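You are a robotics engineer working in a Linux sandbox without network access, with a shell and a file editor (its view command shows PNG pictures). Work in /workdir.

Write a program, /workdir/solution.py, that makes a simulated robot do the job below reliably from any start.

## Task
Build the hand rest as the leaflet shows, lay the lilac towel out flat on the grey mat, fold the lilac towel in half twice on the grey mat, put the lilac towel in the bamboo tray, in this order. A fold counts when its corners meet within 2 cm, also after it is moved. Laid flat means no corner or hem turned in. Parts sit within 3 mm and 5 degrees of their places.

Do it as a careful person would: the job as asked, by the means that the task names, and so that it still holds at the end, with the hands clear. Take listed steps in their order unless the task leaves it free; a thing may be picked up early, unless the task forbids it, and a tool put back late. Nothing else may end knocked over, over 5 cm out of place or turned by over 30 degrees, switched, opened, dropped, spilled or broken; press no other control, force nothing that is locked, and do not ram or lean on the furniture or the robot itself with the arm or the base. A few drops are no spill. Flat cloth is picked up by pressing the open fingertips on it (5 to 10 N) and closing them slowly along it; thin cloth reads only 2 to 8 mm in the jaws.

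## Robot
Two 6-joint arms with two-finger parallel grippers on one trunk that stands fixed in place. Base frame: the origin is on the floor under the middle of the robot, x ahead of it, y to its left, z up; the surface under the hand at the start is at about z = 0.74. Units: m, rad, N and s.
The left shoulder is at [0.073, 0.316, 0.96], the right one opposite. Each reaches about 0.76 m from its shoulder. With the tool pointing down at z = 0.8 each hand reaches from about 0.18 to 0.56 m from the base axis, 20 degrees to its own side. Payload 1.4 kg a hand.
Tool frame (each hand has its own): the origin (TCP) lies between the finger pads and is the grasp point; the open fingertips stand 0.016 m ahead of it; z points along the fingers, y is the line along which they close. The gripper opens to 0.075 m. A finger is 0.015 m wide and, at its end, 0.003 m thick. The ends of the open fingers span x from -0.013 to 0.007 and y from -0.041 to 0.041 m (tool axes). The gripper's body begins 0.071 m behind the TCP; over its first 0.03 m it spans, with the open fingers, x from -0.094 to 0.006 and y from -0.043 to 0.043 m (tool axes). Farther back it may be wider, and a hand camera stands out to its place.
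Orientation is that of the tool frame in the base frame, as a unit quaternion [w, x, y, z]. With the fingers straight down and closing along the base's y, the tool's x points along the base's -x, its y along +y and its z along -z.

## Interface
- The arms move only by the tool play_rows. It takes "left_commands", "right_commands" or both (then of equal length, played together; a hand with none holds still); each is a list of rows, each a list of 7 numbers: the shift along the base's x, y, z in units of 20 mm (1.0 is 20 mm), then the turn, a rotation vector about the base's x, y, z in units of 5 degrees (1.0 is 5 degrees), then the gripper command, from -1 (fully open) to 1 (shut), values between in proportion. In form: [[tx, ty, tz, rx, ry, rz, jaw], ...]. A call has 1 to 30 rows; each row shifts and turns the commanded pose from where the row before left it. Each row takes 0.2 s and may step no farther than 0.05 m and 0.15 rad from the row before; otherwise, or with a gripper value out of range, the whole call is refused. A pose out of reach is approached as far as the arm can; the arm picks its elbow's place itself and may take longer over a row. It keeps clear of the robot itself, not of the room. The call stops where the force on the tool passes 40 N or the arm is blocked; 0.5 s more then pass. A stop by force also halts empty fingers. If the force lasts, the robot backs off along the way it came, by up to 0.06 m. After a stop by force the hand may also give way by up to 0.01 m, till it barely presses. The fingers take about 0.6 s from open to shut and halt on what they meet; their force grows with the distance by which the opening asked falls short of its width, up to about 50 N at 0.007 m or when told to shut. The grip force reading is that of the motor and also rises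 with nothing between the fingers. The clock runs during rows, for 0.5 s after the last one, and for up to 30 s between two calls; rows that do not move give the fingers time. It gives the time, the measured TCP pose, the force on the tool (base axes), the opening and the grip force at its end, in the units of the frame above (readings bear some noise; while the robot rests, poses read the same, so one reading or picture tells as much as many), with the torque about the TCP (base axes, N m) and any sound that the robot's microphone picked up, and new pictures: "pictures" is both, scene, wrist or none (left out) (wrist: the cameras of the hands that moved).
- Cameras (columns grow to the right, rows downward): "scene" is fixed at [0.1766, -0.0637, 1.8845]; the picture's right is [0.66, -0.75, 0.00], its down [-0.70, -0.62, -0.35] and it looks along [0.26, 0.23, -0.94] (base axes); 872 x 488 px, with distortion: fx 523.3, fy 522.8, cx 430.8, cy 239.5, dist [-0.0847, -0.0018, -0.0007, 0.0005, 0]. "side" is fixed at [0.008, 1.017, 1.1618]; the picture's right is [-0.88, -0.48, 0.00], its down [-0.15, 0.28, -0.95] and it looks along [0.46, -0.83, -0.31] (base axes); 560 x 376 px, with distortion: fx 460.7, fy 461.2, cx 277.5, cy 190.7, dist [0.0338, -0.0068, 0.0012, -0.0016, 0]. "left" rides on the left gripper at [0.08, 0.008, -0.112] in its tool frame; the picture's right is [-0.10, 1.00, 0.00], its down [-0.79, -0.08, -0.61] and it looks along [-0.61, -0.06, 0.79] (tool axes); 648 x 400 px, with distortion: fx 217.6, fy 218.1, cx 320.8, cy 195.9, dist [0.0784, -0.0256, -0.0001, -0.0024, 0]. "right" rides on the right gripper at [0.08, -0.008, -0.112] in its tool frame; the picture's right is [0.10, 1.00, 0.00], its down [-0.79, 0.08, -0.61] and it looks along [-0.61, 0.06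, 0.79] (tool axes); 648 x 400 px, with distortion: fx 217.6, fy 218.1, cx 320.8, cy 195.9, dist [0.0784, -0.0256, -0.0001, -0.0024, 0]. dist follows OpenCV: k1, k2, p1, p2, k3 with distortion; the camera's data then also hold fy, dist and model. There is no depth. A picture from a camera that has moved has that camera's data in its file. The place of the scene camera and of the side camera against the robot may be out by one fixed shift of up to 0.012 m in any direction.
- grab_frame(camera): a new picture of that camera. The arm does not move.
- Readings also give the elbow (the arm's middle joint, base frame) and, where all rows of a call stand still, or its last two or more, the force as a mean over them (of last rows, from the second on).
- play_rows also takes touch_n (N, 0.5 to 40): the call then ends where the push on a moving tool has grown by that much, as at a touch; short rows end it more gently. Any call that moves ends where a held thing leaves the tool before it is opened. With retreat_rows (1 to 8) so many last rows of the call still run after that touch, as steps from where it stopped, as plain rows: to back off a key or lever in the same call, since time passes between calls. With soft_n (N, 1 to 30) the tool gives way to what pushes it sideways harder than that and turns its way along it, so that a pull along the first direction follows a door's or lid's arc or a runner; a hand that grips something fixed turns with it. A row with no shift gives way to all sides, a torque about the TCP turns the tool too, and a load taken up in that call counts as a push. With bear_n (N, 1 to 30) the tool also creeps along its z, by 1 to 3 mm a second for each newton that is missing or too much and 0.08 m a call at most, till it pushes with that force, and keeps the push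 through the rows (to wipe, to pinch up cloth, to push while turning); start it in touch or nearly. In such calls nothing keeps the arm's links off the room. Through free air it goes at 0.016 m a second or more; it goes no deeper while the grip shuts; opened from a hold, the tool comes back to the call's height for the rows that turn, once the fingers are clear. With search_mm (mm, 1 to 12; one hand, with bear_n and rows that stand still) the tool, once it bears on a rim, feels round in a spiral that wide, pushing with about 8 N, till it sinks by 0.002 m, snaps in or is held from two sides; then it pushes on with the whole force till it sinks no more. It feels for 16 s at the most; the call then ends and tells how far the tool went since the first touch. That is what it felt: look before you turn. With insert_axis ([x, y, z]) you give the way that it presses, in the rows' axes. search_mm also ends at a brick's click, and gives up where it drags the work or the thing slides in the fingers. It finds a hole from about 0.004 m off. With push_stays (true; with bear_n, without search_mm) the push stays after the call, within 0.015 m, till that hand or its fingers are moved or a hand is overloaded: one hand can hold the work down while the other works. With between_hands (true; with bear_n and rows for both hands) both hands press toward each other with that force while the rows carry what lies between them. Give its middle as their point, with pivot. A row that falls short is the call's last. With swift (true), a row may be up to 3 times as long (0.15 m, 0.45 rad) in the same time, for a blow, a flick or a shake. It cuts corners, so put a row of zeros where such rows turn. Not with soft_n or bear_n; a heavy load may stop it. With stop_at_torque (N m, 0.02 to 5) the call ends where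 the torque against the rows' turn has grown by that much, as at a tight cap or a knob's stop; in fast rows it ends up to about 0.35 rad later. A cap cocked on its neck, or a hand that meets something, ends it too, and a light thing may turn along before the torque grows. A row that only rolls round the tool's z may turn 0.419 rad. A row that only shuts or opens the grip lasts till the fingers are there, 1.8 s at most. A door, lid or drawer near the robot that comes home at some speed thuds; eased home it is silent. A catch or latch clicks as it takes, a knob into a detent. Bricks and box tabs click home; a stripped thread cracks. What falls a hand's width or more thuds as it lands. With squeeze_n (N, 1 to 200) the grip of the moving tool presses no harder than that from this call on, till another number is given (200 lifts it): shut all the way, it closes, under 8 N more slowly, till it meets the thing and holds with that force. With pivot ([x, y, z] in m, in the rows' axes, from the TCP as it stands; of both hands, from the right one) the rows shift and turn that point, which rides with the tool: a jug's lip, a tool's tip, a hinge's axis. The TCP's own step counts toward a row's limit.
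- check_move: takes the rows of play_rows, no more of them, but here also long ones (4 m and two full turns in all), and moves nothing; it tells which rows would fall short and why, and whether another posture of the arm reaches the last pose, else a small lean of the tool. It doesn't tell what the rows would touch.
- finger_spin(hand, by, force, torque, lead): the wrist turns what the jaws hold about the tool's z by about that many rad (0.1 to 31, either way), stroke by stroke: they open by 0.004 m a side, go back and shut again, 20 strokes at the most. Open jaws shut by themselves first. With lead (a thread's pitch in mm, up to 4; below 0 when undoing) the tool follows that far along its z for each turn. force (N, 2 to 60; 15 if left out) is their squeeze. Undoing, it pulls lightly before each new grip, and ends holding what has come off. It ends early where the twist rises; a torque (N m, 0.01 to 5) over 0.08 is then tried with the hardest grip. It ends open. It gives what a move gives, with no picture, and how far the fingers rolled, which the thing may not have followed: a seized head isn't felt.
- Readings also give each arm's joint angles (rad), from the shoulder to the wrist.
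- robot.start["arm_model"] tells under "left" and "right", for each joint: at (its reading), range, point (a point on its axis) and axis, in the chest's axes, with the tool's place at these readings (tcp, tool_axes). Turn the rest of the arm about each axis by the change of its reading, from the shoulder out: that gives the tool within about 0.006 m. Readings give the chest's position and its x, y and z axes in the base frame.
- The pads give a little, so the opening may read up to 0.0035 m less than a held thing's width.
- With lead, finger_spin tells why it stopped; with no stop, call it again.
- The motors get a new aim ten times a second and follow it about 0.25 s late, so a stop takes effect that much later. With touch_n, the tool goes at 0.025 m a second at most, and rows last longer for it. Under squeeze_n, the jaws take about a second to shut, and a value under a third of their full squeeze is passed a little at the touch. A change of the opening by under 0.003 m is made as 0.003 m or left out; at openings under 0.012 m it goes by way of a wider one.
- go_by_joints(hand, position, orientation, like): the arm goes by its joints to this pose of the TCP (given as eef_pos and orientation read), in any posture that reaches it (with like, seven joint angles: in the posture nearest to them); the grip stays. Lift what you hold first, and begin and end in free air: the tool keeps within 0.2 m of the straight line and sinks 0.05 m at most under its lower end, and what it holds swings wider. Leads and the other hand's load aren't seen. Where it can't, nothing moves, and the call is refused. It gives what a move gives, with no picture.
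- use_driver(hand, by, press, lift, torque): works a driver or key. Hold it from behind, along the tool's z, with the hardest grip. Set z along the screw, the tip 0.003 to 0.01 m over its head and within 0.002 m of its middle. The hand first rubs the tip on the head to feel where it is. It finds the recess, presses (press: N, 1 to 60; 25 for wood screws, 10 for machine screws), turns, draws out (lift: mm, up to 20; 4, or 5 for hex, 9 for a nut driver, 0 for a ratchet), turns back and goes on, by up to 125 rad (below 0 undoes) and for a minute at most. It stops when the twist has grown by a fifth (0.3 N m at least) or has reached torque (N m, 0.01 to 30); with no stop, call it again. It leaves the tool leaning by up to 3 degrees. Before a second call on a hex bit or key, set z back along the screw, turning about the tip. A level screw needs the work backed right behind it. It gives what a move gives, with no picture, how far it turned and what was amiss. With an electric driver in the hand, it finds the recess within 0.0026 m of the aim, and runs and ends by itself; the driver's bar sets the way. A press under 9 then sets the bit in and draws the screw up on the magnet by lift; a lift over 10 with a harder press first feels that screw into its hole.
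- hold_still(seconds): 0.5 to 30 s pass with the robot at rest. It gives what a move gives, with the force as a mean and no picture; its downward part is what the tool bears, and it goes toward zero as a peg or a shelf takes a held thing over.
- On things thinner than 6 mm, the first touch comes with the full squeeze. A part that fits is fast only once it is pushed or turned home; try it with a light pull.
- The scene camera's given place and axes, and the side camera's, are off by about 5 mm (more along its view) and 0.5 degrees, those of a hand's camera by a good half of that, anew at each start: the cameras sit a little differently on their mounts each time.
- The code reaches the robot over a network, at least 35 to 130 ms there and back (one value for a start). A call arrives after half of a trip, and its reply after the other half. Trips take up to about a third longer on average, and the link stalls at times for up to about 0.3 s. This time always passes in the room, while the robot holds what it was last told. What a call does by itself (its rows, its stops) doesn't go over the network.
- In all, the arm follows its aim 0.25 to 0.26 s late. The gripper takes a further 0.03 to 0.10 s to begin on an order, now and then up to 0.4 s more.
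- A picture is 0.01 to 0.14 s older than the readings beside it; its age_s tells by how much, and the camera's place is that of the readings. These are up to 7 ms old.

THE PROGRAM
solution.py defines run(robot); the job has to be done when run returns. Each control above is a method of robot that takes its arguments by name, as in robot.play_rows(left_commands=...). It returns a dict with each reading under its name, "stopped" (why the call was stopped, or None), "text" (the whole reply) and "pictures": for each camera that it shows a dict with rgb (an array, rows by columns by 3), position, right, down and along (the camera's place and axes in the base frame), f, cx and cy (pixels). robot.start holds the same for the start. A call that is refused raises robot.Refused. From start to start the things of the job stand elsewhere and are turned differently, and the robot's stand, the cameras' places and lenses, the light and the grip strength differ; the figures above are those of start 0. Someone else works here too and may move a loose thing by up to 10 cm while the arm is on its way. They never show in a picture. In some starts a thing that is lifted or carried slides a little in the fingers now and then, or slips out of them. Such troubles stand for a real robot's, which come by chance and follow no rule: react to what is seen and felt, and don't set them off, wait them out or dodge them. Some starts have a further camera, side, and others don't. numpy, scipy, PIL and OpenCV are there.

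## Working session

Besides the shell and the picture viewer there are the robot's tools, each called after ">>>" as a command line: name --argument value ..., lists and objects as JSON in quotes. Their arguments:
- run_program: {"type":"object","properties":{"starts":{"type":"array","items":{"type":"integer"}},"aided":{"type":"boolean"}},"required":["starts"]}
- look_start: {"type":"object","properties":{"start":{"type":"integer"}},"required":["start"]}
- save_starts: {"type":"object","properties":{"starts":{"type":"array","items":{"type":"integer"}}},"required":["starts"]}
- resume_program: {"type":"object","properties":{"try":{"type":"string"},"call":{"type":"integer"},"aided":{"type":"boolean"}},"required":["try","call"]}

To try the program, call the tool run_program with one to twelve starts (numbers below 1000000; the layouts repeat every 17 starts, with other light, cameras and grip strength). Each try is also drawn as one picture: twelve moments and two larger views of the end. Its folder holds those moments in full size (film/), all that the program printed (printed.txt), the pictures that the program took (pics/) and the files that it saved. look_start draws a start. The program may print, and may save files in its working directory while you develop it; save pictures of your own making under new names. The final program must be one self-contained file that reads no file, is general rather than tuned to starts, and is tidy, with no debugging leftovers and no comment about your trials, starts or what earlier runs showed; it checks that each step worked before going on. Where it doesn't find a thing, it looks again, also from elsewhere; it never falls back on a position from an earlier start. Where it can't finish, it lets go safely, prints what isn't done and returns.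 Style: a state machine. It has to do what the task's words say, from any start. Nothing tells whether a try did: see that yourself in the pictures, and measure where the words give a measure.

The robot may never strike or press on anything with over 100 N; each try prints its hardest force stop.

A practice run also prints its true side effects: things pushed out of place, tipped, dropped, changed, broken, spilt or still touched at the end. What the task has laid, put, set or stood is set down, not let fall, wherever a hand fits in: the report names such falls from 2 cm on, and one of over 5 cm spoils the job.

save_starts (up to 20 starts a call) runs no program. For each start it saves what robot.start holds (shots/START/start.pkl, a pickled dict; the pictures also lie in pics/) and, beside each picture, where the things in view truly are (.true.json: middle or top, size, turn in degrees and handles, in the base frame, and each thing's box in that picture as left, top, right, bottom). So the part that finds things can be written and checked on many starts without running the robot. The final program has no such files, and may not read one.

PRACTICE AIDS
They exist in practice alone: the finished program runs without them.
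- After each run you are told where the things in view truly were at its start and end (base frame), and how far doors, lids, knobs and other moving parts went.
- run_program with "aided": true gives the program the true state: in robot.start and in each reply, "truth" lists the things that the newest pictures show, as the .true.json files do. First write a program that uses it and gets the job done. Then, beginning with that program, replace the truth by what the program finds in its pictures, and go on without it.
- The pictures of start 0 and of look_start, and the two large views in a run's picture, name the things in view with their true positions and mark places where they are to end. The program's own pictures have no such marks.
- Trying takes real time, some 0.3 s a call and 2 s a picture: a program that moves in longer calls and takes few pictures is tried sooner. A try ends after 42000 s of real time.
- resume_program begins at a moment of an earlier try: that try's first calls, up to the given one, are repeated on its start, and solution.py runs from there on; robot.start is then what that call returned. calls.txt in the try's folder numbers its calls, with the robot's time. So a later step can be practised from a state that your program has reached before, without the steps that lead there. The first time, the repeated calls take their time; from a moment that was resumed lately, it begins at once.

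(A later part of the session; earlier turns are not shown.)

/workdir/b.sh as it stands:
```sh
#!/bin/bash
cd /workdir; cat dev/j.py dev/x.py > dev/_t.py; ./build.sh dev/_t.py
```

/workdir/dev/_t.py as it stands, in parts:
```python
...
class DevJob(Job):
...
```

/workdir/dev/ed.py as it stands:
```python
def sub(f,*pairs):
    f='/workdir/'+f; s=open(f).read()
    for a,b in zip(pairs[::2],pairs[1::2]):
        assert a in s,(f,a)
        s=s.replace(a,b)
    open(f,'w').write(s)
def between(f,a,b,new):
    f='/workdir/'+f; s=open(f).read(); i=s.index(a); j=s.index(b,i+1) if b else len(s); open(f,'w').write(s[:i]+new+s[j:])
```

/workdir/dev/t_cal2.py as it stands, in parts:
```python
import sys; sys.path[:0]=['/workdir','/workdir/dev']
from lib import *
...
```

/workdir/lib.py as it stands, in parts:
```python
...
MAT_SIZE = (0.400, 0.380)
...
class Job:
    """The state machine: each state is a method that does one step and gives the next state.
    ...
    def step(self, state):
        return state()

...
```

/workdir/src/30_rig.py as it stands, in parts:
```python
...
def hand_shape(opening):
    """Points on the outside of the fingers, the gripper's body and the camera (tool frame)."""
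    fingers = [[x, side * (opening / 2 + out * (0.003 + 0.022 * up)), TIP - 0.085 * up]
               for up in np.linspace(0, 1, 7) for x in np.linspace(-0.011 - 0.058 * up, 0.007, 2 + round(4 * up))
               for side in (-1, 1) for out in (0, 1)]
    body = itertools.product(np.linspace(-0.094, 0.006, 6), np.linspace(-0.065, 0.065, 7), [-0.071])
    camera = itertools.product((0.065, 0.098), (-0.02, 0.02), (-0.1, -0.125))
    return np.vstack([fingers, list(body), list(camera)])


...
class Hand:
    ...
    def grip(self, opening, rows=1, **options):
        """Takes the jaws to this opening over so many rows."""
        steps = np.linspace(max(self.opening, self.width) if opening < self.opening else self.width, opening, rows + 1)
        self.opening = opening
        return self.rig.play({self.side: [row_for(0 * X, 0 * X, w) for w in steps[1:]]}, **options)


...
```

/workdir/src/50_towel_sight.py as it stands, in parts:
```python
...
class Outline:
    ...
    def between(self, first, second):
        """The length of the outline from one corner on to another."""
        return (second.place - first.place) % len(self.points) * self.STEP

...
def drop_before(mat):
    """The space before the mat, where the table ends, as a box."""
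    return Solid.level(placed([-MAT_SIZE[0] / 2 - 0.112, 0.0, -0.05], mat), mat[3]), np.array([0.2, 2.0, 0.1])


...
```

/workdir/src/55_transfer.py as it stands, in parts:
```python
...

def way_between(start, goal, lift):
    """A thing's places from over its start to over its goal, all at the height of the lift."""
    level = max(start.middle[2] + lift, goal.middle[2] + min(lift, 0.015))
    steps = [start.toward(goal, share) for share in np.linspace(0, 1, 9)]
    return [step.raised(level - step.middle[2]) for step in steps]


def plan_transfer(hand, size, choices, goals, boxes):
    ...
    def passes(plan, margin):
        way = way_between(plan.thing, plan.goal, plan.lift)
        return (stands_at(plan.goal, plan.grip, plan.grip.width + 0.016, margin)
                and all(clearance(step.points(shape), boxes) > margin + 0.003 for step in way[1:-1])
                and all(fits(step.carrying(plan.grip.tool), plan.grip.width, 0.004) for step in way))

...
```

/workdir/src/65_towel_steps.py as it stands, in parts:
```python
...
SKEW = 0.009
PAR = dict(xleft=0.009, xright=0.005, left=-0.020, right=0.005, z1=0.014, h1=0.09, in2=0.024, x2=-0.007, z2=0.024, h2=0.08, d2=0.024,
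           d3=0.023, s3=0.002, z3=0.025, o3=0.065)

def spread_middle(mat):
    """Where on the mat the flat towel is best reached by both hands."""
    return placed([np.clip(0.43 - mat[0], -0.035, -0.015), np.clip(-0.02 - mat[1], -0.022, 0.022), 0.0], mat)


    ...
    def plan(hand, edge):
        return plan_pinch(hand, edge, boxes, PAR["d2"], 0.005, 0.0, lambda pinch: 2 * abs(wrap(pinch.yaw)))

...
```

```bash
cd /workdir && cat > /tmp/e4.py <<'EOF'
import sys; sys.path.insert(0,'/workdir/dev')
from ed import *
sub('src/30_rig.py',
'''    body = itertools.product(np.linspace(-0.094, 0.006, 6), np.linspace(-0.065, 0.065, 7), [-0.071])
''','''    rail = itertools.product(np.linspace(-0.094, 0.006, 6), np.linspace(-0.065, 0.065, 7), [-0.071])
    body = itertools.product((-0.094, -0.044, 0.006), np.linspace(-0.05, 0.05, 5), (-0.1, -0.13, -0.16))
''','np.vstack([fingers, list(body), list(camera)])','np.vstack([fingers, list(rail), list(body), list(camera)])')
sub('src/55_transfer.py','def way_between(start, goal, lift):','def way_between(start, goal, lift, count=9):','np.linspace(0, 1, 9)]\n    return [step.raised','np.linspace(0, 1, count)]\n    return [step.raised',
'''        way = way_between(plan.thing, plan.goal, plan.lift)
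        return (''','''        way = way_between(plan.thing, plan.goal, plan.lift, 17)
        return (''','for step in way[1:-1])\n','for step in way[2:-2])\n','plan.grip.width, 0.004) for step in way))','plan.grip.width, margin + 0.003) for step in way))')
sub('src/50_towel_sight.py','-MAT_SIZE[0] / 2 - 0.112','-MAT_SIZE[0] / 2 - 0.124')
between('src/65_towel_steps.py','PAR = dict(','\n\n\ndef spread_middle','''PAR = dict(xleft=0.011, xright=0.006, left=-0.020, right=0.003, z1=0.023, h1=0.085, in2=0.013, x2=-0.007, z2=0.028, h2=0.08, d2=0.024,
           d3=0.023, s3=0.002, z3=0.025, o3=0.065)''')
EOF
python3 /tmp/e4.py; grep -h "cushion is not in the hand\|cushion was stopped" runs/*/log.txt | sort | uniq -c; grep -h "is not in the hand\|was stopped on its way" runs/0[34]*/log.txt | sort | uniq -c
cat > dev/x.py <<'EOF'
DevJob.MOST_TRIES=dict(Job.MOST_TRIES,spread_towel=7,put_away=3,second_fold=3,first_fold=2,survey_parts=16)
EOF
./b.sh
```

```text
      1 TROUBLE the cushion is not in the hand
      9 fit post: the post is not in the hand
      1 fit post: the post was stopped on its way
      6 place foot: the foot is not in the hand
      1 spread towel: a hand with the towel was stopped on its way
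2369 solution.py
```

>>> run_program --starts '[10,16,15,4,9,3,2,0,5,7,11,12]' --aided true

```text
start 10: the program ran to its end; ended at 465 s after 315 calls; force stops 0; side effects: none; picture: runs/052_start10/film.png
truly, at the start (base frame, m): hand rest foot middle [0.406, 0.179, 0.75], turned -71.0 degrees; wrist cushion middle [0.452, 0.402, 0.76], turned 105.0 degrees; gold post middle [0.28, 0.196, 0.772], turned -83.0 degrees; gold post middle [0.315, 0.314, 0.772], turned 177.0 degrees; gold post middle [0.269, 0.285, 0.772], turned -50.0 degrees; lilac towel middle [0.335, -0.423, 0.76], its own corners [[0.387, -0.315, 0.743], [0.398, -0.442, 0.743], [0.424, -0.491, 0.746], [0.201, -0.398, 0.749]], 32% lying open; grey mat top [0.412, -0.05, 0.741], turned -90.0 degrees; tray top [0.577, -0.38, 0.745], turned -90.0 degrees
truly, at the end (base frame, m): hand rest foot middle [0.305, 0.469, 0.749], turned 64.0 degrees; wrist cushion middle [0.305, 0.47, 0.821], turned 64.0 degrees; gold post middle [0.275, 0.407, 0.779], turned -34.0 degrees; gold post middle [0.336, 0.531, 0.779], turned -149.0 degrees; gold post middle [0.305, 0.469, 0.779], turned -15.0 degrees; lilac towel middle [0.572, -0.354, 0.766], its own corners [[0.488, -0.437, 0.773], [0.492, -0.454, 0.758], [0.496, -0.443, 0.757], [0.538, -0.266, 0.764]], 26% lying open; grey mat top [0.412, -0.05, 0.741], turned -90.0 degrees; tray top [0.577, -0.38, 0.745], turned -90.0 degrees

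start 16: the program ran to its end; ended at 461 s after 316 calls; force stops 0; side effects: none; picture: runs/052_start16/film.png
truly, at the start (base frame, m): hand rest foot middle [0.55, 0.405, 0.749], turned -6.0 degrees; wrist cushion middle [0.522, 0.624, 0.76], turned -84.0 degrees; gold post middle [0.317, 0.486, 0.772], turned 125.0 degrees; gold post middle [0.415, 0.543, 0.772], turned -125.0 degrees; gold post middle [0.361, 0.43, 0.772], turned -21.0 degrees; lilac towel middle [0.385, -0.184, 0.76], its own corners [[0.463, -0.1, 0.743], [0.417, -0.221, 0.742], [0.448, -0.274, 0.746], [0.255, -0.127, 0.749]], 34% lying open; grey mat top [0.462, 0.15, 0.741], turned -90.0 degrees; tray top [0.627, -0.18, 0.745], turned -90.0 degrees
truly, at the end (base frame, m): hand rest foot middle [0.337, 0.636, 0.749], turned 54.0 degrees; wrist cushion middle [0.338, 0.636, 0.821], turned -125.0 degrees; gold post middle [0.337, 0.636, 0.779], turned 132.0 degrees; gold post middle [0.378, 0.693, 0.779], turned 161.0 degrees; gold post middle [0.296, 0.579, 0.779], turned 5.0 degrees; lilac towel middle [0.614, -0.192, 0.762], its own corners [[0.546, -0.247, 0.748], [0.539, -0.255, 0.75], [0.533, -0.263, 0.754], [0.533, -0.246, 0.762]], 25% lying open; grey mat top [0.462, 0.15, 0.741], turned -90.0 degrees; tray top [0.627, -0.18, 0.745], turned -90.0 degrees

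start 15: the program ran to its end; ended at 566 s after 368 calls; force stops 0; side effects: none; picture: runs/052_start15/film.png
truly, at the start (base frame, m): hand rest foot middle [0.577, 0.367, 0.75], turned 45.0 degrees; wrist cushion middle [0.411, 0.507, 0.76], turned 1.0 degrees; gold post middle [0.421, 0.426, 0.772], turned -106.0 degrees; gold post middle [0.339, 0.568, 0.772], turned 125.0 degrees; gold post middle [0.347, 0.389, 0.772], turned -55.0 degrees; lilac towel middle [0.451, -0.23, 0.761], its own corners [[0.549, -0.17, 0.743], [0.489, -0.274, 0.743], [0.484, -0.34, 0.75], [0.357, -0.132, 0.75]], 30% lying open; grey mat top [0.512, 0.15, 0.741], turned -90.0 degrees; tray top [0.677, -0.18, 0.745], turned -90.0 degrees
truly, at the end (base frame, m): hand rest foot middle [0.417, 0.523, 0.749], turned 30.0 degrees; wrist cushion middle [0.417, 0.524, 0.821], turned 30.0 degrees; gold post middle [0.416, 0.524, 0.779], turned -93.0 degrees; gold post middle [0.478, 0.558, 0.779], turned 113.0 degrees; gold post middle [0.356, 0.489, 0.779], turned -41.0 degrees; lilac towel middle [0.485, 0.113, 0.745], its own corners [[0.343, -0.033, 0.761], [0.59, -0.007, 0.744], [0.632, 0.261, 0.745], [0.335, 0.252, 0.748]], 95% lying open; grey mat top [0.512, 0.15, 0.741], turned -90.0 degrees; tray top [0.677, -0.18, 0.745], turned -90.0 degrees

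start 4: the program ran to its end; ended at 485 s after 333 calls; force stops 0; side effects: none; picture: runs/052_start4/film.png
truly, at the start (base frame, m): hand rest foot middle [0.438, 0.254, 0.749], turned 3.0 degrees; wrist cushion middle [0.497, 0.426, 0.76], turned 62.0 degrees; gold post middle [0.285, 0.263, 0.772], turned -144.0 degrees; gold post middle [0.32, 0.411, 0.772], turned -6.0 degrees; gold post middle [0.262, 0.48, 0.772], turned 33.0 degrees; lilac towel middle [0.353, -0.375, 0.76], its own corners [[0.427, -0.286, 0.743], [0.387, -0.411, 0.743], [0.424, -0.462, 0.746], [0.212, -0.331, 0.751]], 34% lying open; grey mat top [0.412, 0.0, 0.741], turned -90.0 degrees; tray top [0.577, -0.33, 0.745], turned -90.0 degrees; leaflet middle [0.74, 0.274, 0.873], turned -83.0 degrees
truly, at the end (base frame, m): hand rest foot middle [0.396, 0.539, 0.749], turned 32.0 degrees; wrist cushion middle [0.397, 0.54, 0.821], turned 32.0 degrees; gold post middle [0.337, 0.502, 0.779], turned -95.0 degrees; gold post middle [0.396, 0.539, 0.779], turned 6.0 degrees; gold post middle [0.456, 0.577, 0.779], turned 25.0 degrees; lilac towel middle [0.562, -0.334, 0.764], its own corners [[0.493, -0.412, 0.765], [0.507, -0.392, 0.75], [0.491, -0.405, 0.785], [0.488, -0.413, 0.771]], 23% lying open; grey mat top [0.412, 0.0, 0.741], turned -90.0 degrees; tray top [0.577, -0.33, 0.745], turned -90.0 degrees

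start 9: the program ran to its end; ended at 424 s after 285 calls; force stops 0; side effects: none; picture: runs/052_start9/film.png
truly, at the start (base frame, m): hand rest foot middle [0.358, 0.209, 0.75], turned -142.0 degrees; wrist cushion middle [0.518, 0.466, 0.76], turned -54.0 degrees; gold post middle [0.486, 0.254, 0.772], turned 67.0 degrees; gold post middle [0.331, 0.426, 0.772], turned -113.0 degrees; gold post middle [0.549, 0.217, 0.772], turned 18.0 degrees; lilac towel middle [0.331, -0.374, 0.76], its own corners [[0.396, -0.282, 0.743], [0.375, -0.415, 0.742], [0.401, -0.467, 0.744], [0.184, -0.339, 0.748]], 37% lying open; grey mat top [0.412, 0.0, 0.741], turned -90.0 degrees; tray top [0.577, -0.33, 0.745], turned -90.0 degrees
truly, at the end (base frame, m): hand rest foot middle [0.362, 0.351, 0.749], turned -173.0 degrees; wrist cushion middle [0.363, 0.351, 0.821], turned 7.0 degrees; gold post middle [0.293, 0.342, 0.779], turned 82.0 degrees; gold post middle [0.432, 0.36, 0.779], turned -128.0 degrees; gold post middle [0.362, 0.351, 0.779], turned -54.0 degrees; lilac towel middle [0.566, -0.317, 0.765], its own corners [[0.488, -0.392, 0.768], [0.495, -0.384, 0.76], [0.497, -0.371, 0.748], [0.482, -0.376, 0.775]], 24% lying open; grey mat top [0.412, 0.0, 0.741], turned -90.0 degrees; tray top [0.577, -0.33, 0.745], turned -90.0 degrees

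start 3: the program ran to its end; ended at 609 s after 376 calls; force stops 0; side effects: none; picture: runs/052_start3/film.png
truly, at the start (base frame, m): hand rest foot middle [0.641, 0.435, 0.749], turned 78.0 degrees; wrist cushion middle [0.494, 0.513, 0.76], turned 64.0 degrees; gold post middle [0.383, 0.397, 0.772], turned -6.0 degrees; gold post middle [0.342, 0.414, 0.772], turned 12.0 degrees; gold post middle [0.388, 0.564, 0.772], turned -144.0 degrees; lilac towel middle [0.442, -0.239, 0.759], its own corners [[0.511, -0.144, 0.743], [0.48, -0.274, 0.743], [0.515, -0.323, 0.746], [0.297, -0.2, 0.75]], 35% lying open; grey mat top [0.512, 0.1, 0.741], turned -90.0 degrees; tray top [0.677, -0.23, 0.745], turned -90.0 degrees
truly, at the end (base frame, m): hand rest foot middle [0.46, 0.456, 0.749], turned 155.0 degrees; wrist cushion middle [0.461, 0.456, 0.821], turned -25.0 degrees; gold post middle [0.524, 0.426, 0.779], turned 9.0 degrees; gold post middle [0.46, 0.456, 0.779], turned 10.0 degrees; gold post middle [0.397, 0.486, 0.779], turned -155.0 degrees; lilac towel middle [0.462, 0.048, 0.756], its own corners [[0.52, 0.121, 0.744], [0.579, 0.133, 0.744], [0.399, 0.012, 0.744], [0.33, 0.013, 0.748]], 39% lying open; grey mat top [0.512, 0.1, 0.741], turned -90.0 degrees; tray top [0.677, -0.23, 0.745], turned -90.0 degrees

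start 2: the program ran to its end; ended at 443 s after 299 calls; force stops 0; side effects: none; picture: runs/052_start2/film.png
truly, at the start (base frame, m): hand rest foot middle [0.381, 0.238, 0.749], turned 84.0 degrees; wrist cushion middle [0.63, 0.198, 0.76], turned 3.0 degrees; gold post middle [0.485, 0.31, 0.772], turned -2.0 degrees; gold post middle [0.636, 0.278, 0.772], turned -178.0 degrees; gold post middle [0.346, 0.414, 0.772], turned -141.0 degrees; lilac towel middle [0.43, -0.365, 0.759], its own corners [[0.523, -0.297, 0.743], [0.468, -0.412, 0.743], [0.462, -0.482, 0.745], [0.324, -0.272, 0.749]], 36% lying open; grey mat top [0.512, -0.05, 0.741], turned -90.0 degrees; tray top [0.677, -0.38, 0.745], turned -90.0 degrees
truly, at the end (base frame, m): hand rest foot middle [0.397, 0.347, 0.749], turned 54.0 degrees; wrist cushion middle [0.399, 0.346, 0.821], turned 54.0 degrees; gold post middle [0.439, 0.403, 0.779], turned 11.0 degrees; gold post middle [0.397, 0.347, 0.779], turned -168.0 degrees; gold post middle [0.356, 0.29, 0.779], turned -165.0 degrees; lilac towel middle [0.662, -0.386, 0.765], its own corners [[0.6, -0.442, 0.75], [0.594, -0.447, 0.756], [0.592, -0.466, 0.754], [0.59, -0.459, 0.771]], 23% lying open; grey mat top [0.512, -0.05, 0.741], turned -90.0 degrees; tray top [0.677, -0.38, 0.745], turned -90.0 degrees

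start 0: the program ran to its end; ended at 432 s after 282 calls; force stops 0; side effects: none; picture: runs/052_start0/film.png
truly, at the start (base frame, m): hand rest foot middle [0.501, 0.342, 0.75], turned -159.0 degrees; wrist cushion middle [0.499, 0.481, 0.76], turned -3.0 degrees; gold post middle [0.276, 0.423, 0.772], turned 84.0 degrees; gold post middle [0.305, 0.332, 0.772], turned -16.0 degrees; gold post middle [0.288, 0.472, 0.772], turned -135.0 degrees; lilac towel middle [0.339, -0.218, 0.76], its own corners [[0.403, -0.126, 0.743], [0.368, -0.259, 0.743], [0.385, -0.331, 0.743], [0.221, -0.157, 0.749]], 36% lying open; grey mat top [0.412, 0.1, 0.741], turned -90.0 degrees; tray top [0.577, -0.23, 0.745], turned -90.0 degrees; bamboo tray middle [0.577, -0.23, 0.752], turned -90.0 degrees
truly, at the end (base frame, m): hand rest foot middle [0.377, 0.603, 0.749], turned -159.0 degrees; wrist cushion middle [0.377, 0.603, 0.821], turned 21.0 degrees; gold post middle [0.376, 0.603, 0.779], turned 98.0 degrees; gold post middle [0.311, 0.578, 0.779], turned 25.0 degrees; gold post middle [0.442, 0.627, 0.779], turned -131.0 degrees; lilac towel middle [0.572, -0.242, 0.764], its own corners [[0.512, -0.298, 0.753], [0.49, -0.3, 0.751], [0.48, -0.306, 0.762], [0.492, -0.295, 0.778]], 24% lying open; grey mat top [0.412, 0.1, 0.741], turned -90.0 degrees; tray top [0.577, -0.23, 0.745], turned -90.0 degrees

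start 5: the program ran to its end; ended at 458 s after 292 calls; force stops 0; side effects: none; picture: runs/052_start5/film.png
truly, at the start (base frame, m): hand rest foot middle [0.508, 0.223, 0.75], turned -34.0 degrees; wrist cushion middle [0.545, 0.417, 0.76], turned 38.0 degrees; gold post middle [0.297, 0.236, 0.772], turned -71.0 degrees; gold post middle [0.324, 0.344, 0.772], turned -22.0 degrees; gold post middle [0.38, 0.306, 0.772], turned 90.0 degrees; lilac towel middle [0.369, -0.29, 0.759], its own corners [[0.456, -0.215, 0.743], [0.41, -0.335, 0.743], [0.414, -0.399, 0.747], [0.248, -0.214, 0.748]], 35% lying open; grey mat top [0.462, 0.0, 0.741], turned -90.0 degrees; tray top [0.627, -0.33, 0.745], turned -90.0 degrees; bamboo tray middle [0.627, -0.33, 0.752], turned -90.0 degrees
truly, at the end (base frame, m): hand rest foot middle [0.4, 0.457, 0.749], turned 26.0 degrees; wrist cushion middle [0.4, 0.457, 0.821], turned 26.0 degrees; gold post middle [0.336, 0.426, 0.779], turned -29.0 degrees; gold post middle [0.463, 0.487, 0.779], turned -6.0 degrees; gold post middle [0.4, 0.457, 0.779], turned 114.0 degrees; lilac towel middle [0.466, -0.011, 0.757], its own corners [[0.453, 0.03, 0.744], [0.532, -0.141, 0.744], [0.424, -0.039, 0.744], [0.299, 0.082, 0.753]], 46% lying open; grey mat top [0.462, 0.0, 0.741], turned -90.0 degrees; tray top [0.627, -0.33, 0.745], turned -90.0 degrees

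start 7: the program ran to its end; ended at 692 s after 475 calls; force stops 0; side effects: none; picture: runs/052_start7/film.png
truly, at the start (base frame, m): hand rest foot middle [0.443, 0.247, 0.749], turned -165.0 degrees; wrist cushion middle [0.509, 0.427, 0.76], turned 13.0 degrees; gold post middle [0.282, 0.334, 0.772], turned 173.0 degrees; gold post middle [0.312, 0.422, 0.772], turned 31.0 degrees; gold post middle [0.301, 0.253, 0.772], turned -93.0 degrees; lilac towel middle [0.416, -0.357, 0.761], its own corners [[0.507, -0.294, 0.743], [0.453, -0.402, 0.743], [0.451, -0.466, 0.748], [0.314, -0.263, 0.75]], 32% lying open; grey mat top [0.462, 0.0, 0.741], turned -90.0 degrees; tray top [0.627, -0.33, 0.745], turned -90.0 degrees
truly, at the end (base frame, m): hand rest foot middle [0.449, 0.315, 0.749], turned -180.0 degrees; wrist cushion middle [0.451, 0.316, 0.827], turned 0.0 degrees; gold post middle [0.449, 0.315, 0.78], turned 165.0 degrees; gold post middle [0.373, 0.319, 0.781], turned 23.0 degrees; gold post middle [0.519, 0.315, 0.78], turned -77.0 degrees; lilac towel middle [0.425, -0.043, 0.755], its own corners [[0.308, 0.122, 0.746], [0.435, 0.006, 0.744], [0.379, -0.146, 0.75], [0.446, -0.014, 0.744]], 43% lying open; grey mat top [0.462, 0.0, 0.741], turned -90.0 degrees; tray top [0.627, -0.33, 0.745], turned -90.0 degrees

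start 11: the program ran to its end; ended at 479 s after 318 calls; force stops 0; side effects: none; picture: runs/052_start11/film.png
truly, at the start (base frame, m): hand rest foot middle [0.565, 0.281, 0.749], turned -134.0 degrees; wrist cushion middle [0.539, 0.493, 0.76], turned -172.0 degrees; gold post middle [0.302, 0.44, 0.772], turned 109.0 degrees; gold post middle [0.278, 0.315, 0.772], turned -21.0 degrees; gold post middle [0.349, 0.235, 0.772], turned 127.0 degrees; lilac towel middle [0.4, -0.357, 0.761], its own corners [[0.476, -0.276, 0.743], [0.438, -0.402, 0.743], [0.459, -0.46, 0.752], [0.271, -0.292, 0.747]], 33% lying open; grey mat top [0.462, 0.0, 0.741], turned -90.0 degrees; tray top [0.627, -0.33, 0.745], turned -90.0 degrees
truly, at the end (base frame, m): hand rest foot middle [0.495, 0.374, 0.749], turned -164.0 degrees; wrist cushion middle [0.496, 0.374, 0.821], turned -164.0 degrees; gold post middle [0.495, 0.373, 0.779], turned 89.0 degrees; gold post middle [0.428, 0.354, 0.779], turned -16.0 degrees; gold post middle [0.563, 0.393, 0.779], turned 152.0 degrees; lilac towel middle [0.621, -0.327, 0.766], its own corners [[0.632, -0.262, 0.748], [0.535, -0.39, 0.748], [0.527, -0.406, 0.767], [0.532, -0.388, 0.774]], 25% lying open; grey mat top [0.462, 0.0, 0.741], turned -90.0 degrees; tray top [0.627, -0.33, 0.745], turned -90.0 degrees

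start 12: the program ran to its end; ended at 610 s after 401 calls; force stops 0; side effects: none; picture: runs/052_start12/film.png
truly, at the start (base frame, m): hand rest foot middle [0.419, 0.344, 0.749], turned 5.0 degrees; wrist cushion middle [0.409, 0.523, 0.76], turned 23.0 degrees; gold post middle [0.406, 0.256, 0.772], turned -168.0 degrees; gold post middle [0.286, 0.349, 0.772], turned -92.0 degrees; gold post middle [0.505, 0.264, 0.772], turned 27.0 degrees; lilac towel middle [0.383, -0.278, 0.759], its own corners [[0.479, -0.212, 0.745], [0.421, -0.321, 0.743], [0.403, -0.403, 0.743], [0.287, -0.179, 0.75]], 36% lying open; grey mat top [0.462, 0.05, 0.741], turned -90.0 degrees; tray top [0.627, -0.28, 0.745], turned -90.0 degrees; bamboo tray middle [0.627, -0.28, 0.752], turned -90.0 degrees
truly, at the end (base frame, m): hand rest foot middle [0.439, 0.399, 0.749], turned 5.0 degrees; wrist cushion middle [0.44, 0.398, 0.821], turned 5.0 degrees; gold post middle [0.508, 0.404, 0.779], turned -148.0 degrees; gold post middle [0.439, 0.399, 0.779], turned -86.0 degrees; gold post middle [0.369, 0.393, 0.779], turned 47.0 degrees; lilac towel middle [0.416, 0.033, 0.754], its own corners [[0.365, 0.136, 0.744], [0.439, -0.006, 0.744], [0.383, -0.166, 0.748], [0.552, 0.066, 0.744]], 48% lying open; grey mat top [0.462, 0.05, 0.741], turned -90.0 degrees; tray top [0.627, -0.28, 0.745], turned -90.0 degrees
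```

```bash
cd /workdir && python3 dev/s_t.py 052 400; python3 dev/s_f.py 052 | grep -v "put over\|put down\|put pinc" | sed 's/ flat nl.*| F1h/ F1h/'
```

```text
0 t=432.0 k F p p p c @176:0.36 dragr @191:0.84 hang !(the way is out of the right hand's reach) @217:1.0 F1 @239:0.51g19 F2 @258:0.27g23 TRAY w8.8 @280:0.24g32 CHECK
2 t=442.7 k F p p p c @191:0.36 dragr @206:0.97 hang @231:1.0 F1 @255:0.5g11 F2 @274:0.28g22 TRAY w7.2 @297:0.23g25 CHECK
3 t=604.1 k C F !(the foot is not in the hand) F ! F p p p !(the foot is not where it was) p c @256:0.35 dragr !(a corner of the towel could not be pinched) @260:0.35 dragr @287:0.52 dragr @306:0.4 dragl @323:0.37 dragr @340:0.36 dragl @358:0.37 dragr @374:0.39 !(lay the towel out flat, fold the towel once,)
4 t=484.9 k F !(the foot is not where it was) F p p p c @186:0.34 dragr @201:0.8 dragr @219:0.62 hang !(the way is out of the right hand's reach) @244:0.71 hang ! @268:0.99 F1 @290:0.5g16 F2 @309:0.26g18 TRAY w9.0 @331:0.23g28 CHECK
5 t=451.4 k F p p p c @186:0.35 dragr @201:0.51 !(a hand did not get over the towel) @207:0.51 dragl @222:0.37 dragr @239:0.4 dragr @256:0.4 dragr @273:0.46 dragr @290:0.46 !(lay the towel out flat, fold the towel once,)
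7 t=685.5 k F p p p !(the post has turned in the fingers) c @272:0.32 dragr @287:0.97 hang @325:0.98 F1 @348:0.5g15 F2 @367:0.27 dragr !(the towel slipped out of the fingers) @383:0.27 dragr @410:0.39 dragr @440:0.41 dragr @456:0.35 dragl @473:0.43 !(lay the towel out flat, fold the towel once,)
9 t=423.8 k F p p p c @177:0.37 dragr @192:0.58 hang !(the way is out of the left hand's reach) @218:0.99 F1 @240:0.51g9 F2 @258:0.27g15 TRAY w11.1 @283:0.24g22 CHECK
10 t=465.0 k F F p p p c @206:0.32 dragr @221:0.51 hang !(the way is out of the left hand's reach) @248:1.0 F1 @270:0.51g22 F2 @288:0.27g21 TRAY w8.3 @313:0.26g11 CHECK
11 t=478.5 k k F p p p c @199:0.33 dragr @214:0.95 hang @252:0.99 F1 @275:0.52g23 F2 @294:0.29g33 TRAY w6.7 @316:0.25g17 CHECK
12 t=606.2 k F p p !(the post is not in the hand) p p c @200:0.36 dragr @215:0.93 hang @253:1.0 F1 @276:0.51g17 F2 @294:0.27 dragl @322:0.28 dragl @338:0.42 dragr @355:0.33 dragl @383:0.32 dragr @399:0.48 !(lay the towel out flat, fold the towel once,)
15 t=557.5 k C F p p p c @226:0.3 dragr @241:0.97 !(a corner of the towel could not be pinched) @248:0.97 dragr @263:0.51 dragl @281:0.51 dragl @298:0.36 dragl @315:0.55 hang @365:0.95 !(lay the towel out flat, fold the towel once,)
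16 t=461.4 k F p p !(the post is not in the hand) p p c @195:0.34 dragr @210:0.94 hang @235:0.96 F1 @272:0.5g8 F2 @291:0.27g18 TRAY w9.8 @314:0.25g20 CHECK

  0 F1h L 11,-20 R 16,3 | F1 L -12,-9 R -18,-7 (moved 4,2 -1,0)
      sec fold -18,-7,2 -19,-5,32 -7,5,36  G19
      sec area -18,-7,1 -21,-10,13 -9,0,22  G23
      put area -22,-2,-2 -32,-8,9 -20,3,25  G32
  2 F1h L 12,-16 R 6,-1 | F1 L 1,-7 R 2,-11 (moved 1,0 -2,-1)
      sec fold 4,-8,11 4,-16,26 9,-8,28  G16
      sec area 4,-8,6 3,-22,7 6,-12,17  G22
      put area -6,-5,6 -8,-24,4 -10,-17,21  G25
  4 F1h L 12,-17 R 14,2 | F1 L -5,-16 R 0,-13 (moved 0,0 0,-1)
      sec fold -2,-16,10 -2,-16,17 8,1,39  G19
      sec area -2,-16,3 -4,-18,8 6,-10,19  G18
      put area -14,-20,15 -19,-21,21 -16,-13,35  G28
  7 F1h L 15,-20 R 12,6 | F1 L 0,-16 R -3,-8 (moved 1,0 -1,0)
      sec fold -11,-11,8 -4,-9,12 8,-1,26  G21
      sec area -11,-10,7 -4,-10,11 2,-3,18  G14
  9 F1h L 27,-17 R 10,4 | F1 L 7,-6 R 6,-6 (moved 0,0 -4,-2)
      sec fold 5,-5,8 2,-6,25 -6,4,22  G14
      sec area 3,-6,6 0,-11,12 -7,3,16  G15
      put area -2,-13,12 -8,-22,20 -15,-6,27  G23
 10 F1h L 14,-19 R 6,3 | F1 L -18,-13 R -7,-5 (moved 0,0 -1,0)
      sec fold -7,-6,6 -4,-15,20 15,-3,31  G22
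      sec area -7,-6,7 -8,-18,11 12,-11,18  G21
 11 F1h L 9,-20 R 13,3 | F1 L -9,-14 R -12,-20 (moved 2,2 -1,-1)
      sec fold -13,-18,10 -5,-27,30 2,-15,28  G27
      sec area -13,-17,1 -5,-33,0 1,-19,14  G33
 12 F1h L 11,-20 R 8,5 | F1 L -6,-16 R -11,-12 (moved 1,0 1,-1)
      sec fold -12,-11,10 -13,-11,29 -3,-7,35  G17
      sec area -12,-10,1 -13,-18,8 -5,-11,17  G22
 16 F1h L 13,-14 R 7,4 | F1 L -2,-3 R 0,-9 (moved 0,1 -1,-3)
      sec fold 1,-12,6 0,-8,35 5,0,34  G12
      sec area 1,-12,5 -1,-18,10 2,-3,17  G18
      put area -7,-8,2 -13,-16,6 -13,1,14  G20
```

```bash
cd /workdir && python3 dev/s_r.py 052 | cut -c1-175; python3 dev/s_r.py 052 | awk '{print $1,$2,$NF}' > /tmp/l.txt; python3 - <<'EOF'
import cv2,glob,numpy as np
R=[l.split() for l in open('/tmp/l.txt')]; R=R[:2]+R[5:7]+R[-4:]
ims=[]
for d,s,k in R:
    d=d.strip('/').replace('_','_start')
    f=glob.glob(f'/workdir/runs/{d}/s{int(k[1:]):03d}_*.png')[0]; x=cv2.imread(f)[60:250,210:436]; x=cv2.resize(x,(372,312),interpolation=cv2.INTER_CUBIC)
    x=np.clip((x.astype(float)-15)*2.0,0,255).astype(np.uint8)
    cv2.putText(x,f'{d} {s}',(4,300),0,.5,(0,255,255),1); ims.append(x)
cv2.imwrite('/workdir/my/a.png',np.vstack([np.hstack(ims[:4]),np.hstack(ims[4:])]))
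EOF
```

```text
/052_2  r w1.8 pinch T-p  -1   4   3 | p-B   7   0  20 | T-p  -1   1   2 | jump  -4  10  -6 | end-p  -5  11  -4 | T-B   2  11  16 | yaw  131   48 p 356-172 764 s39
/052_9  r w1.5 pinch T-p   1   1   4 | p-B  10  -3  14 | T-p   0  -1   3 | jump  -4  10  -6 | end-p  -4   9  -3 | T-B   6   6  10 | yaw  129   79 p 262-161 763 s37
052_16  r w1.7 pinch T-p  -2   3   4 | p-B   9   0  20 | T-p  -2  -4   4 | jump  -7  13 -16 | end-p  -9   9 -12 | T-B   0   9   8 | yaw  133   39 p 301   9 764 s41
/052_2  l w2.2 pinch T-p  -4   2   1 | p-B  15 -17  16 | T-p  -3   1  -1 | jump -11   9 -10 | end-p -14  10 -11 | T-B   1  -7   5 | yaw  134   40 p 359  98 765 s38
/052_4  r w2.0 pinch T-p  -1   1   1 | p-B  11   0  20 | T-p   3  -2   2 | jump -14  15  -8 | end-p -11  13  -6 | T-B   0  13  14 | yaw  132   48 p 255-162 764 s48
052_10  r w2.1 pinch T-p  -2   1   4 | p-B   8  -2  16 | T-p  -2  -1   4 | jump -14   8 -16 | end-p -16   7 -12 | T-B  -7   5   8 | yaw  133   73 p 290-164 766 s40
/052_7  l w2.1 pinch T-p  -2   1  -2 | p-B  13 -23  14 | T-p   2   3   0 | jump -15   4  -7 | end-p -13   7  -7 | T-B   0 -16   7 | yaw  133   39 p 308 102 764 s56
/052_7  r w2.5 pinch T-p   1   1  -2 | p-B  11  -3  19 | T-p   1  -3  -3 | jump -15  14   5 | end-p -14  11   2 | T-B  -3   8  20 | yaw  134   42 p 302-166 763 s57
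052_16  l w2.2 pinch T-p -22   6  -1 | p-B  12 -18  15 | T-p   1   4   3 | jump -15  12 -13 | end-p -14  16 -10 | T-B  -2  -3   8 | yaw  135   65 p 305 275 765 s40
/052_4  l w2.0 pinch T-p   0   2  -4 | p-B  12 -18  19 | T-p   0   1   3 | jump -17   1  -8 | end-p -17   2  -5 | T-B  -5 -16  14 | yaw  134   39 p 258 109 764 s47
052_12  l w2.3 pinch T-p  -4   2   5 | p-B  13 -19  13 | T-p  -2  -1   6 | jump -17   4 -16 | end-p -19   3 -10 | T-B  -6 -16   3 | yaw  135   40 p 301 156 763 s40
052_11  l w2.0 pinch T-p  -3   3   2 | p-B  12 -20  16 | T-p  -3   0   4 | jump -18   6 -14 | end-p -21   6 -10 | T-B  -9 -14   7 | yaw  135   41 p 298 104 765 s38
052_12  r w1.5 pinch T-p  -8   3   1 | p-B   8  -6  20 | T-p   0   1   1 | jump -19  17  -8 | end-p -19  18  -7 | T-B -11  12  13 | yaw  129   38 p 303-112 764 s41
/052_9  l w2.2 pinch T-p  -1   3   3 | p-B  30 -20  25 | T-p  -3   3   4 | jump -20  11 -24 | end-p -23  14 -20 | T-B   7  -6   5 | yaw  135   79 p 273 104 771 s36
/052_0  l w2.4 pinch T-p   3   3   6 | p-B  12 -21  20 | T-p  -1   1   8 | jump -23  11 -20 | end-p -24  12 -12 | T-B -12  -9   8 | yaw  135   46 p 265 201 764 s36
052_11  r w1.5 pinch T-p -14   1   1 | p-B   7  -2  19 | T-p   6  -1   5 | jump -25  24 -16 | end-p -19  23 -11 | T-B -12  20  10 | yaw  131   40 p 300-157 765 s39
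052_10  l w1.8 pinch T-p   0   2   1 | p-B  16 -19  21 | T-p  -2   0  -1 | jump -31   6 -20 | end-p -33   6 -21 | T-B -18 -13  -1 | yaw  134   65 p 296 109 765 s39
/052_0  r w1.8 pinch T-p  -1   4   4 | p-B  15  -2  18 | T-p   1  -1   3 | jump -33  10 -20 | end-p -32   9 -17 | T-B -18   7   2 | yaw  129   36 p 275 -65 763 s37
```

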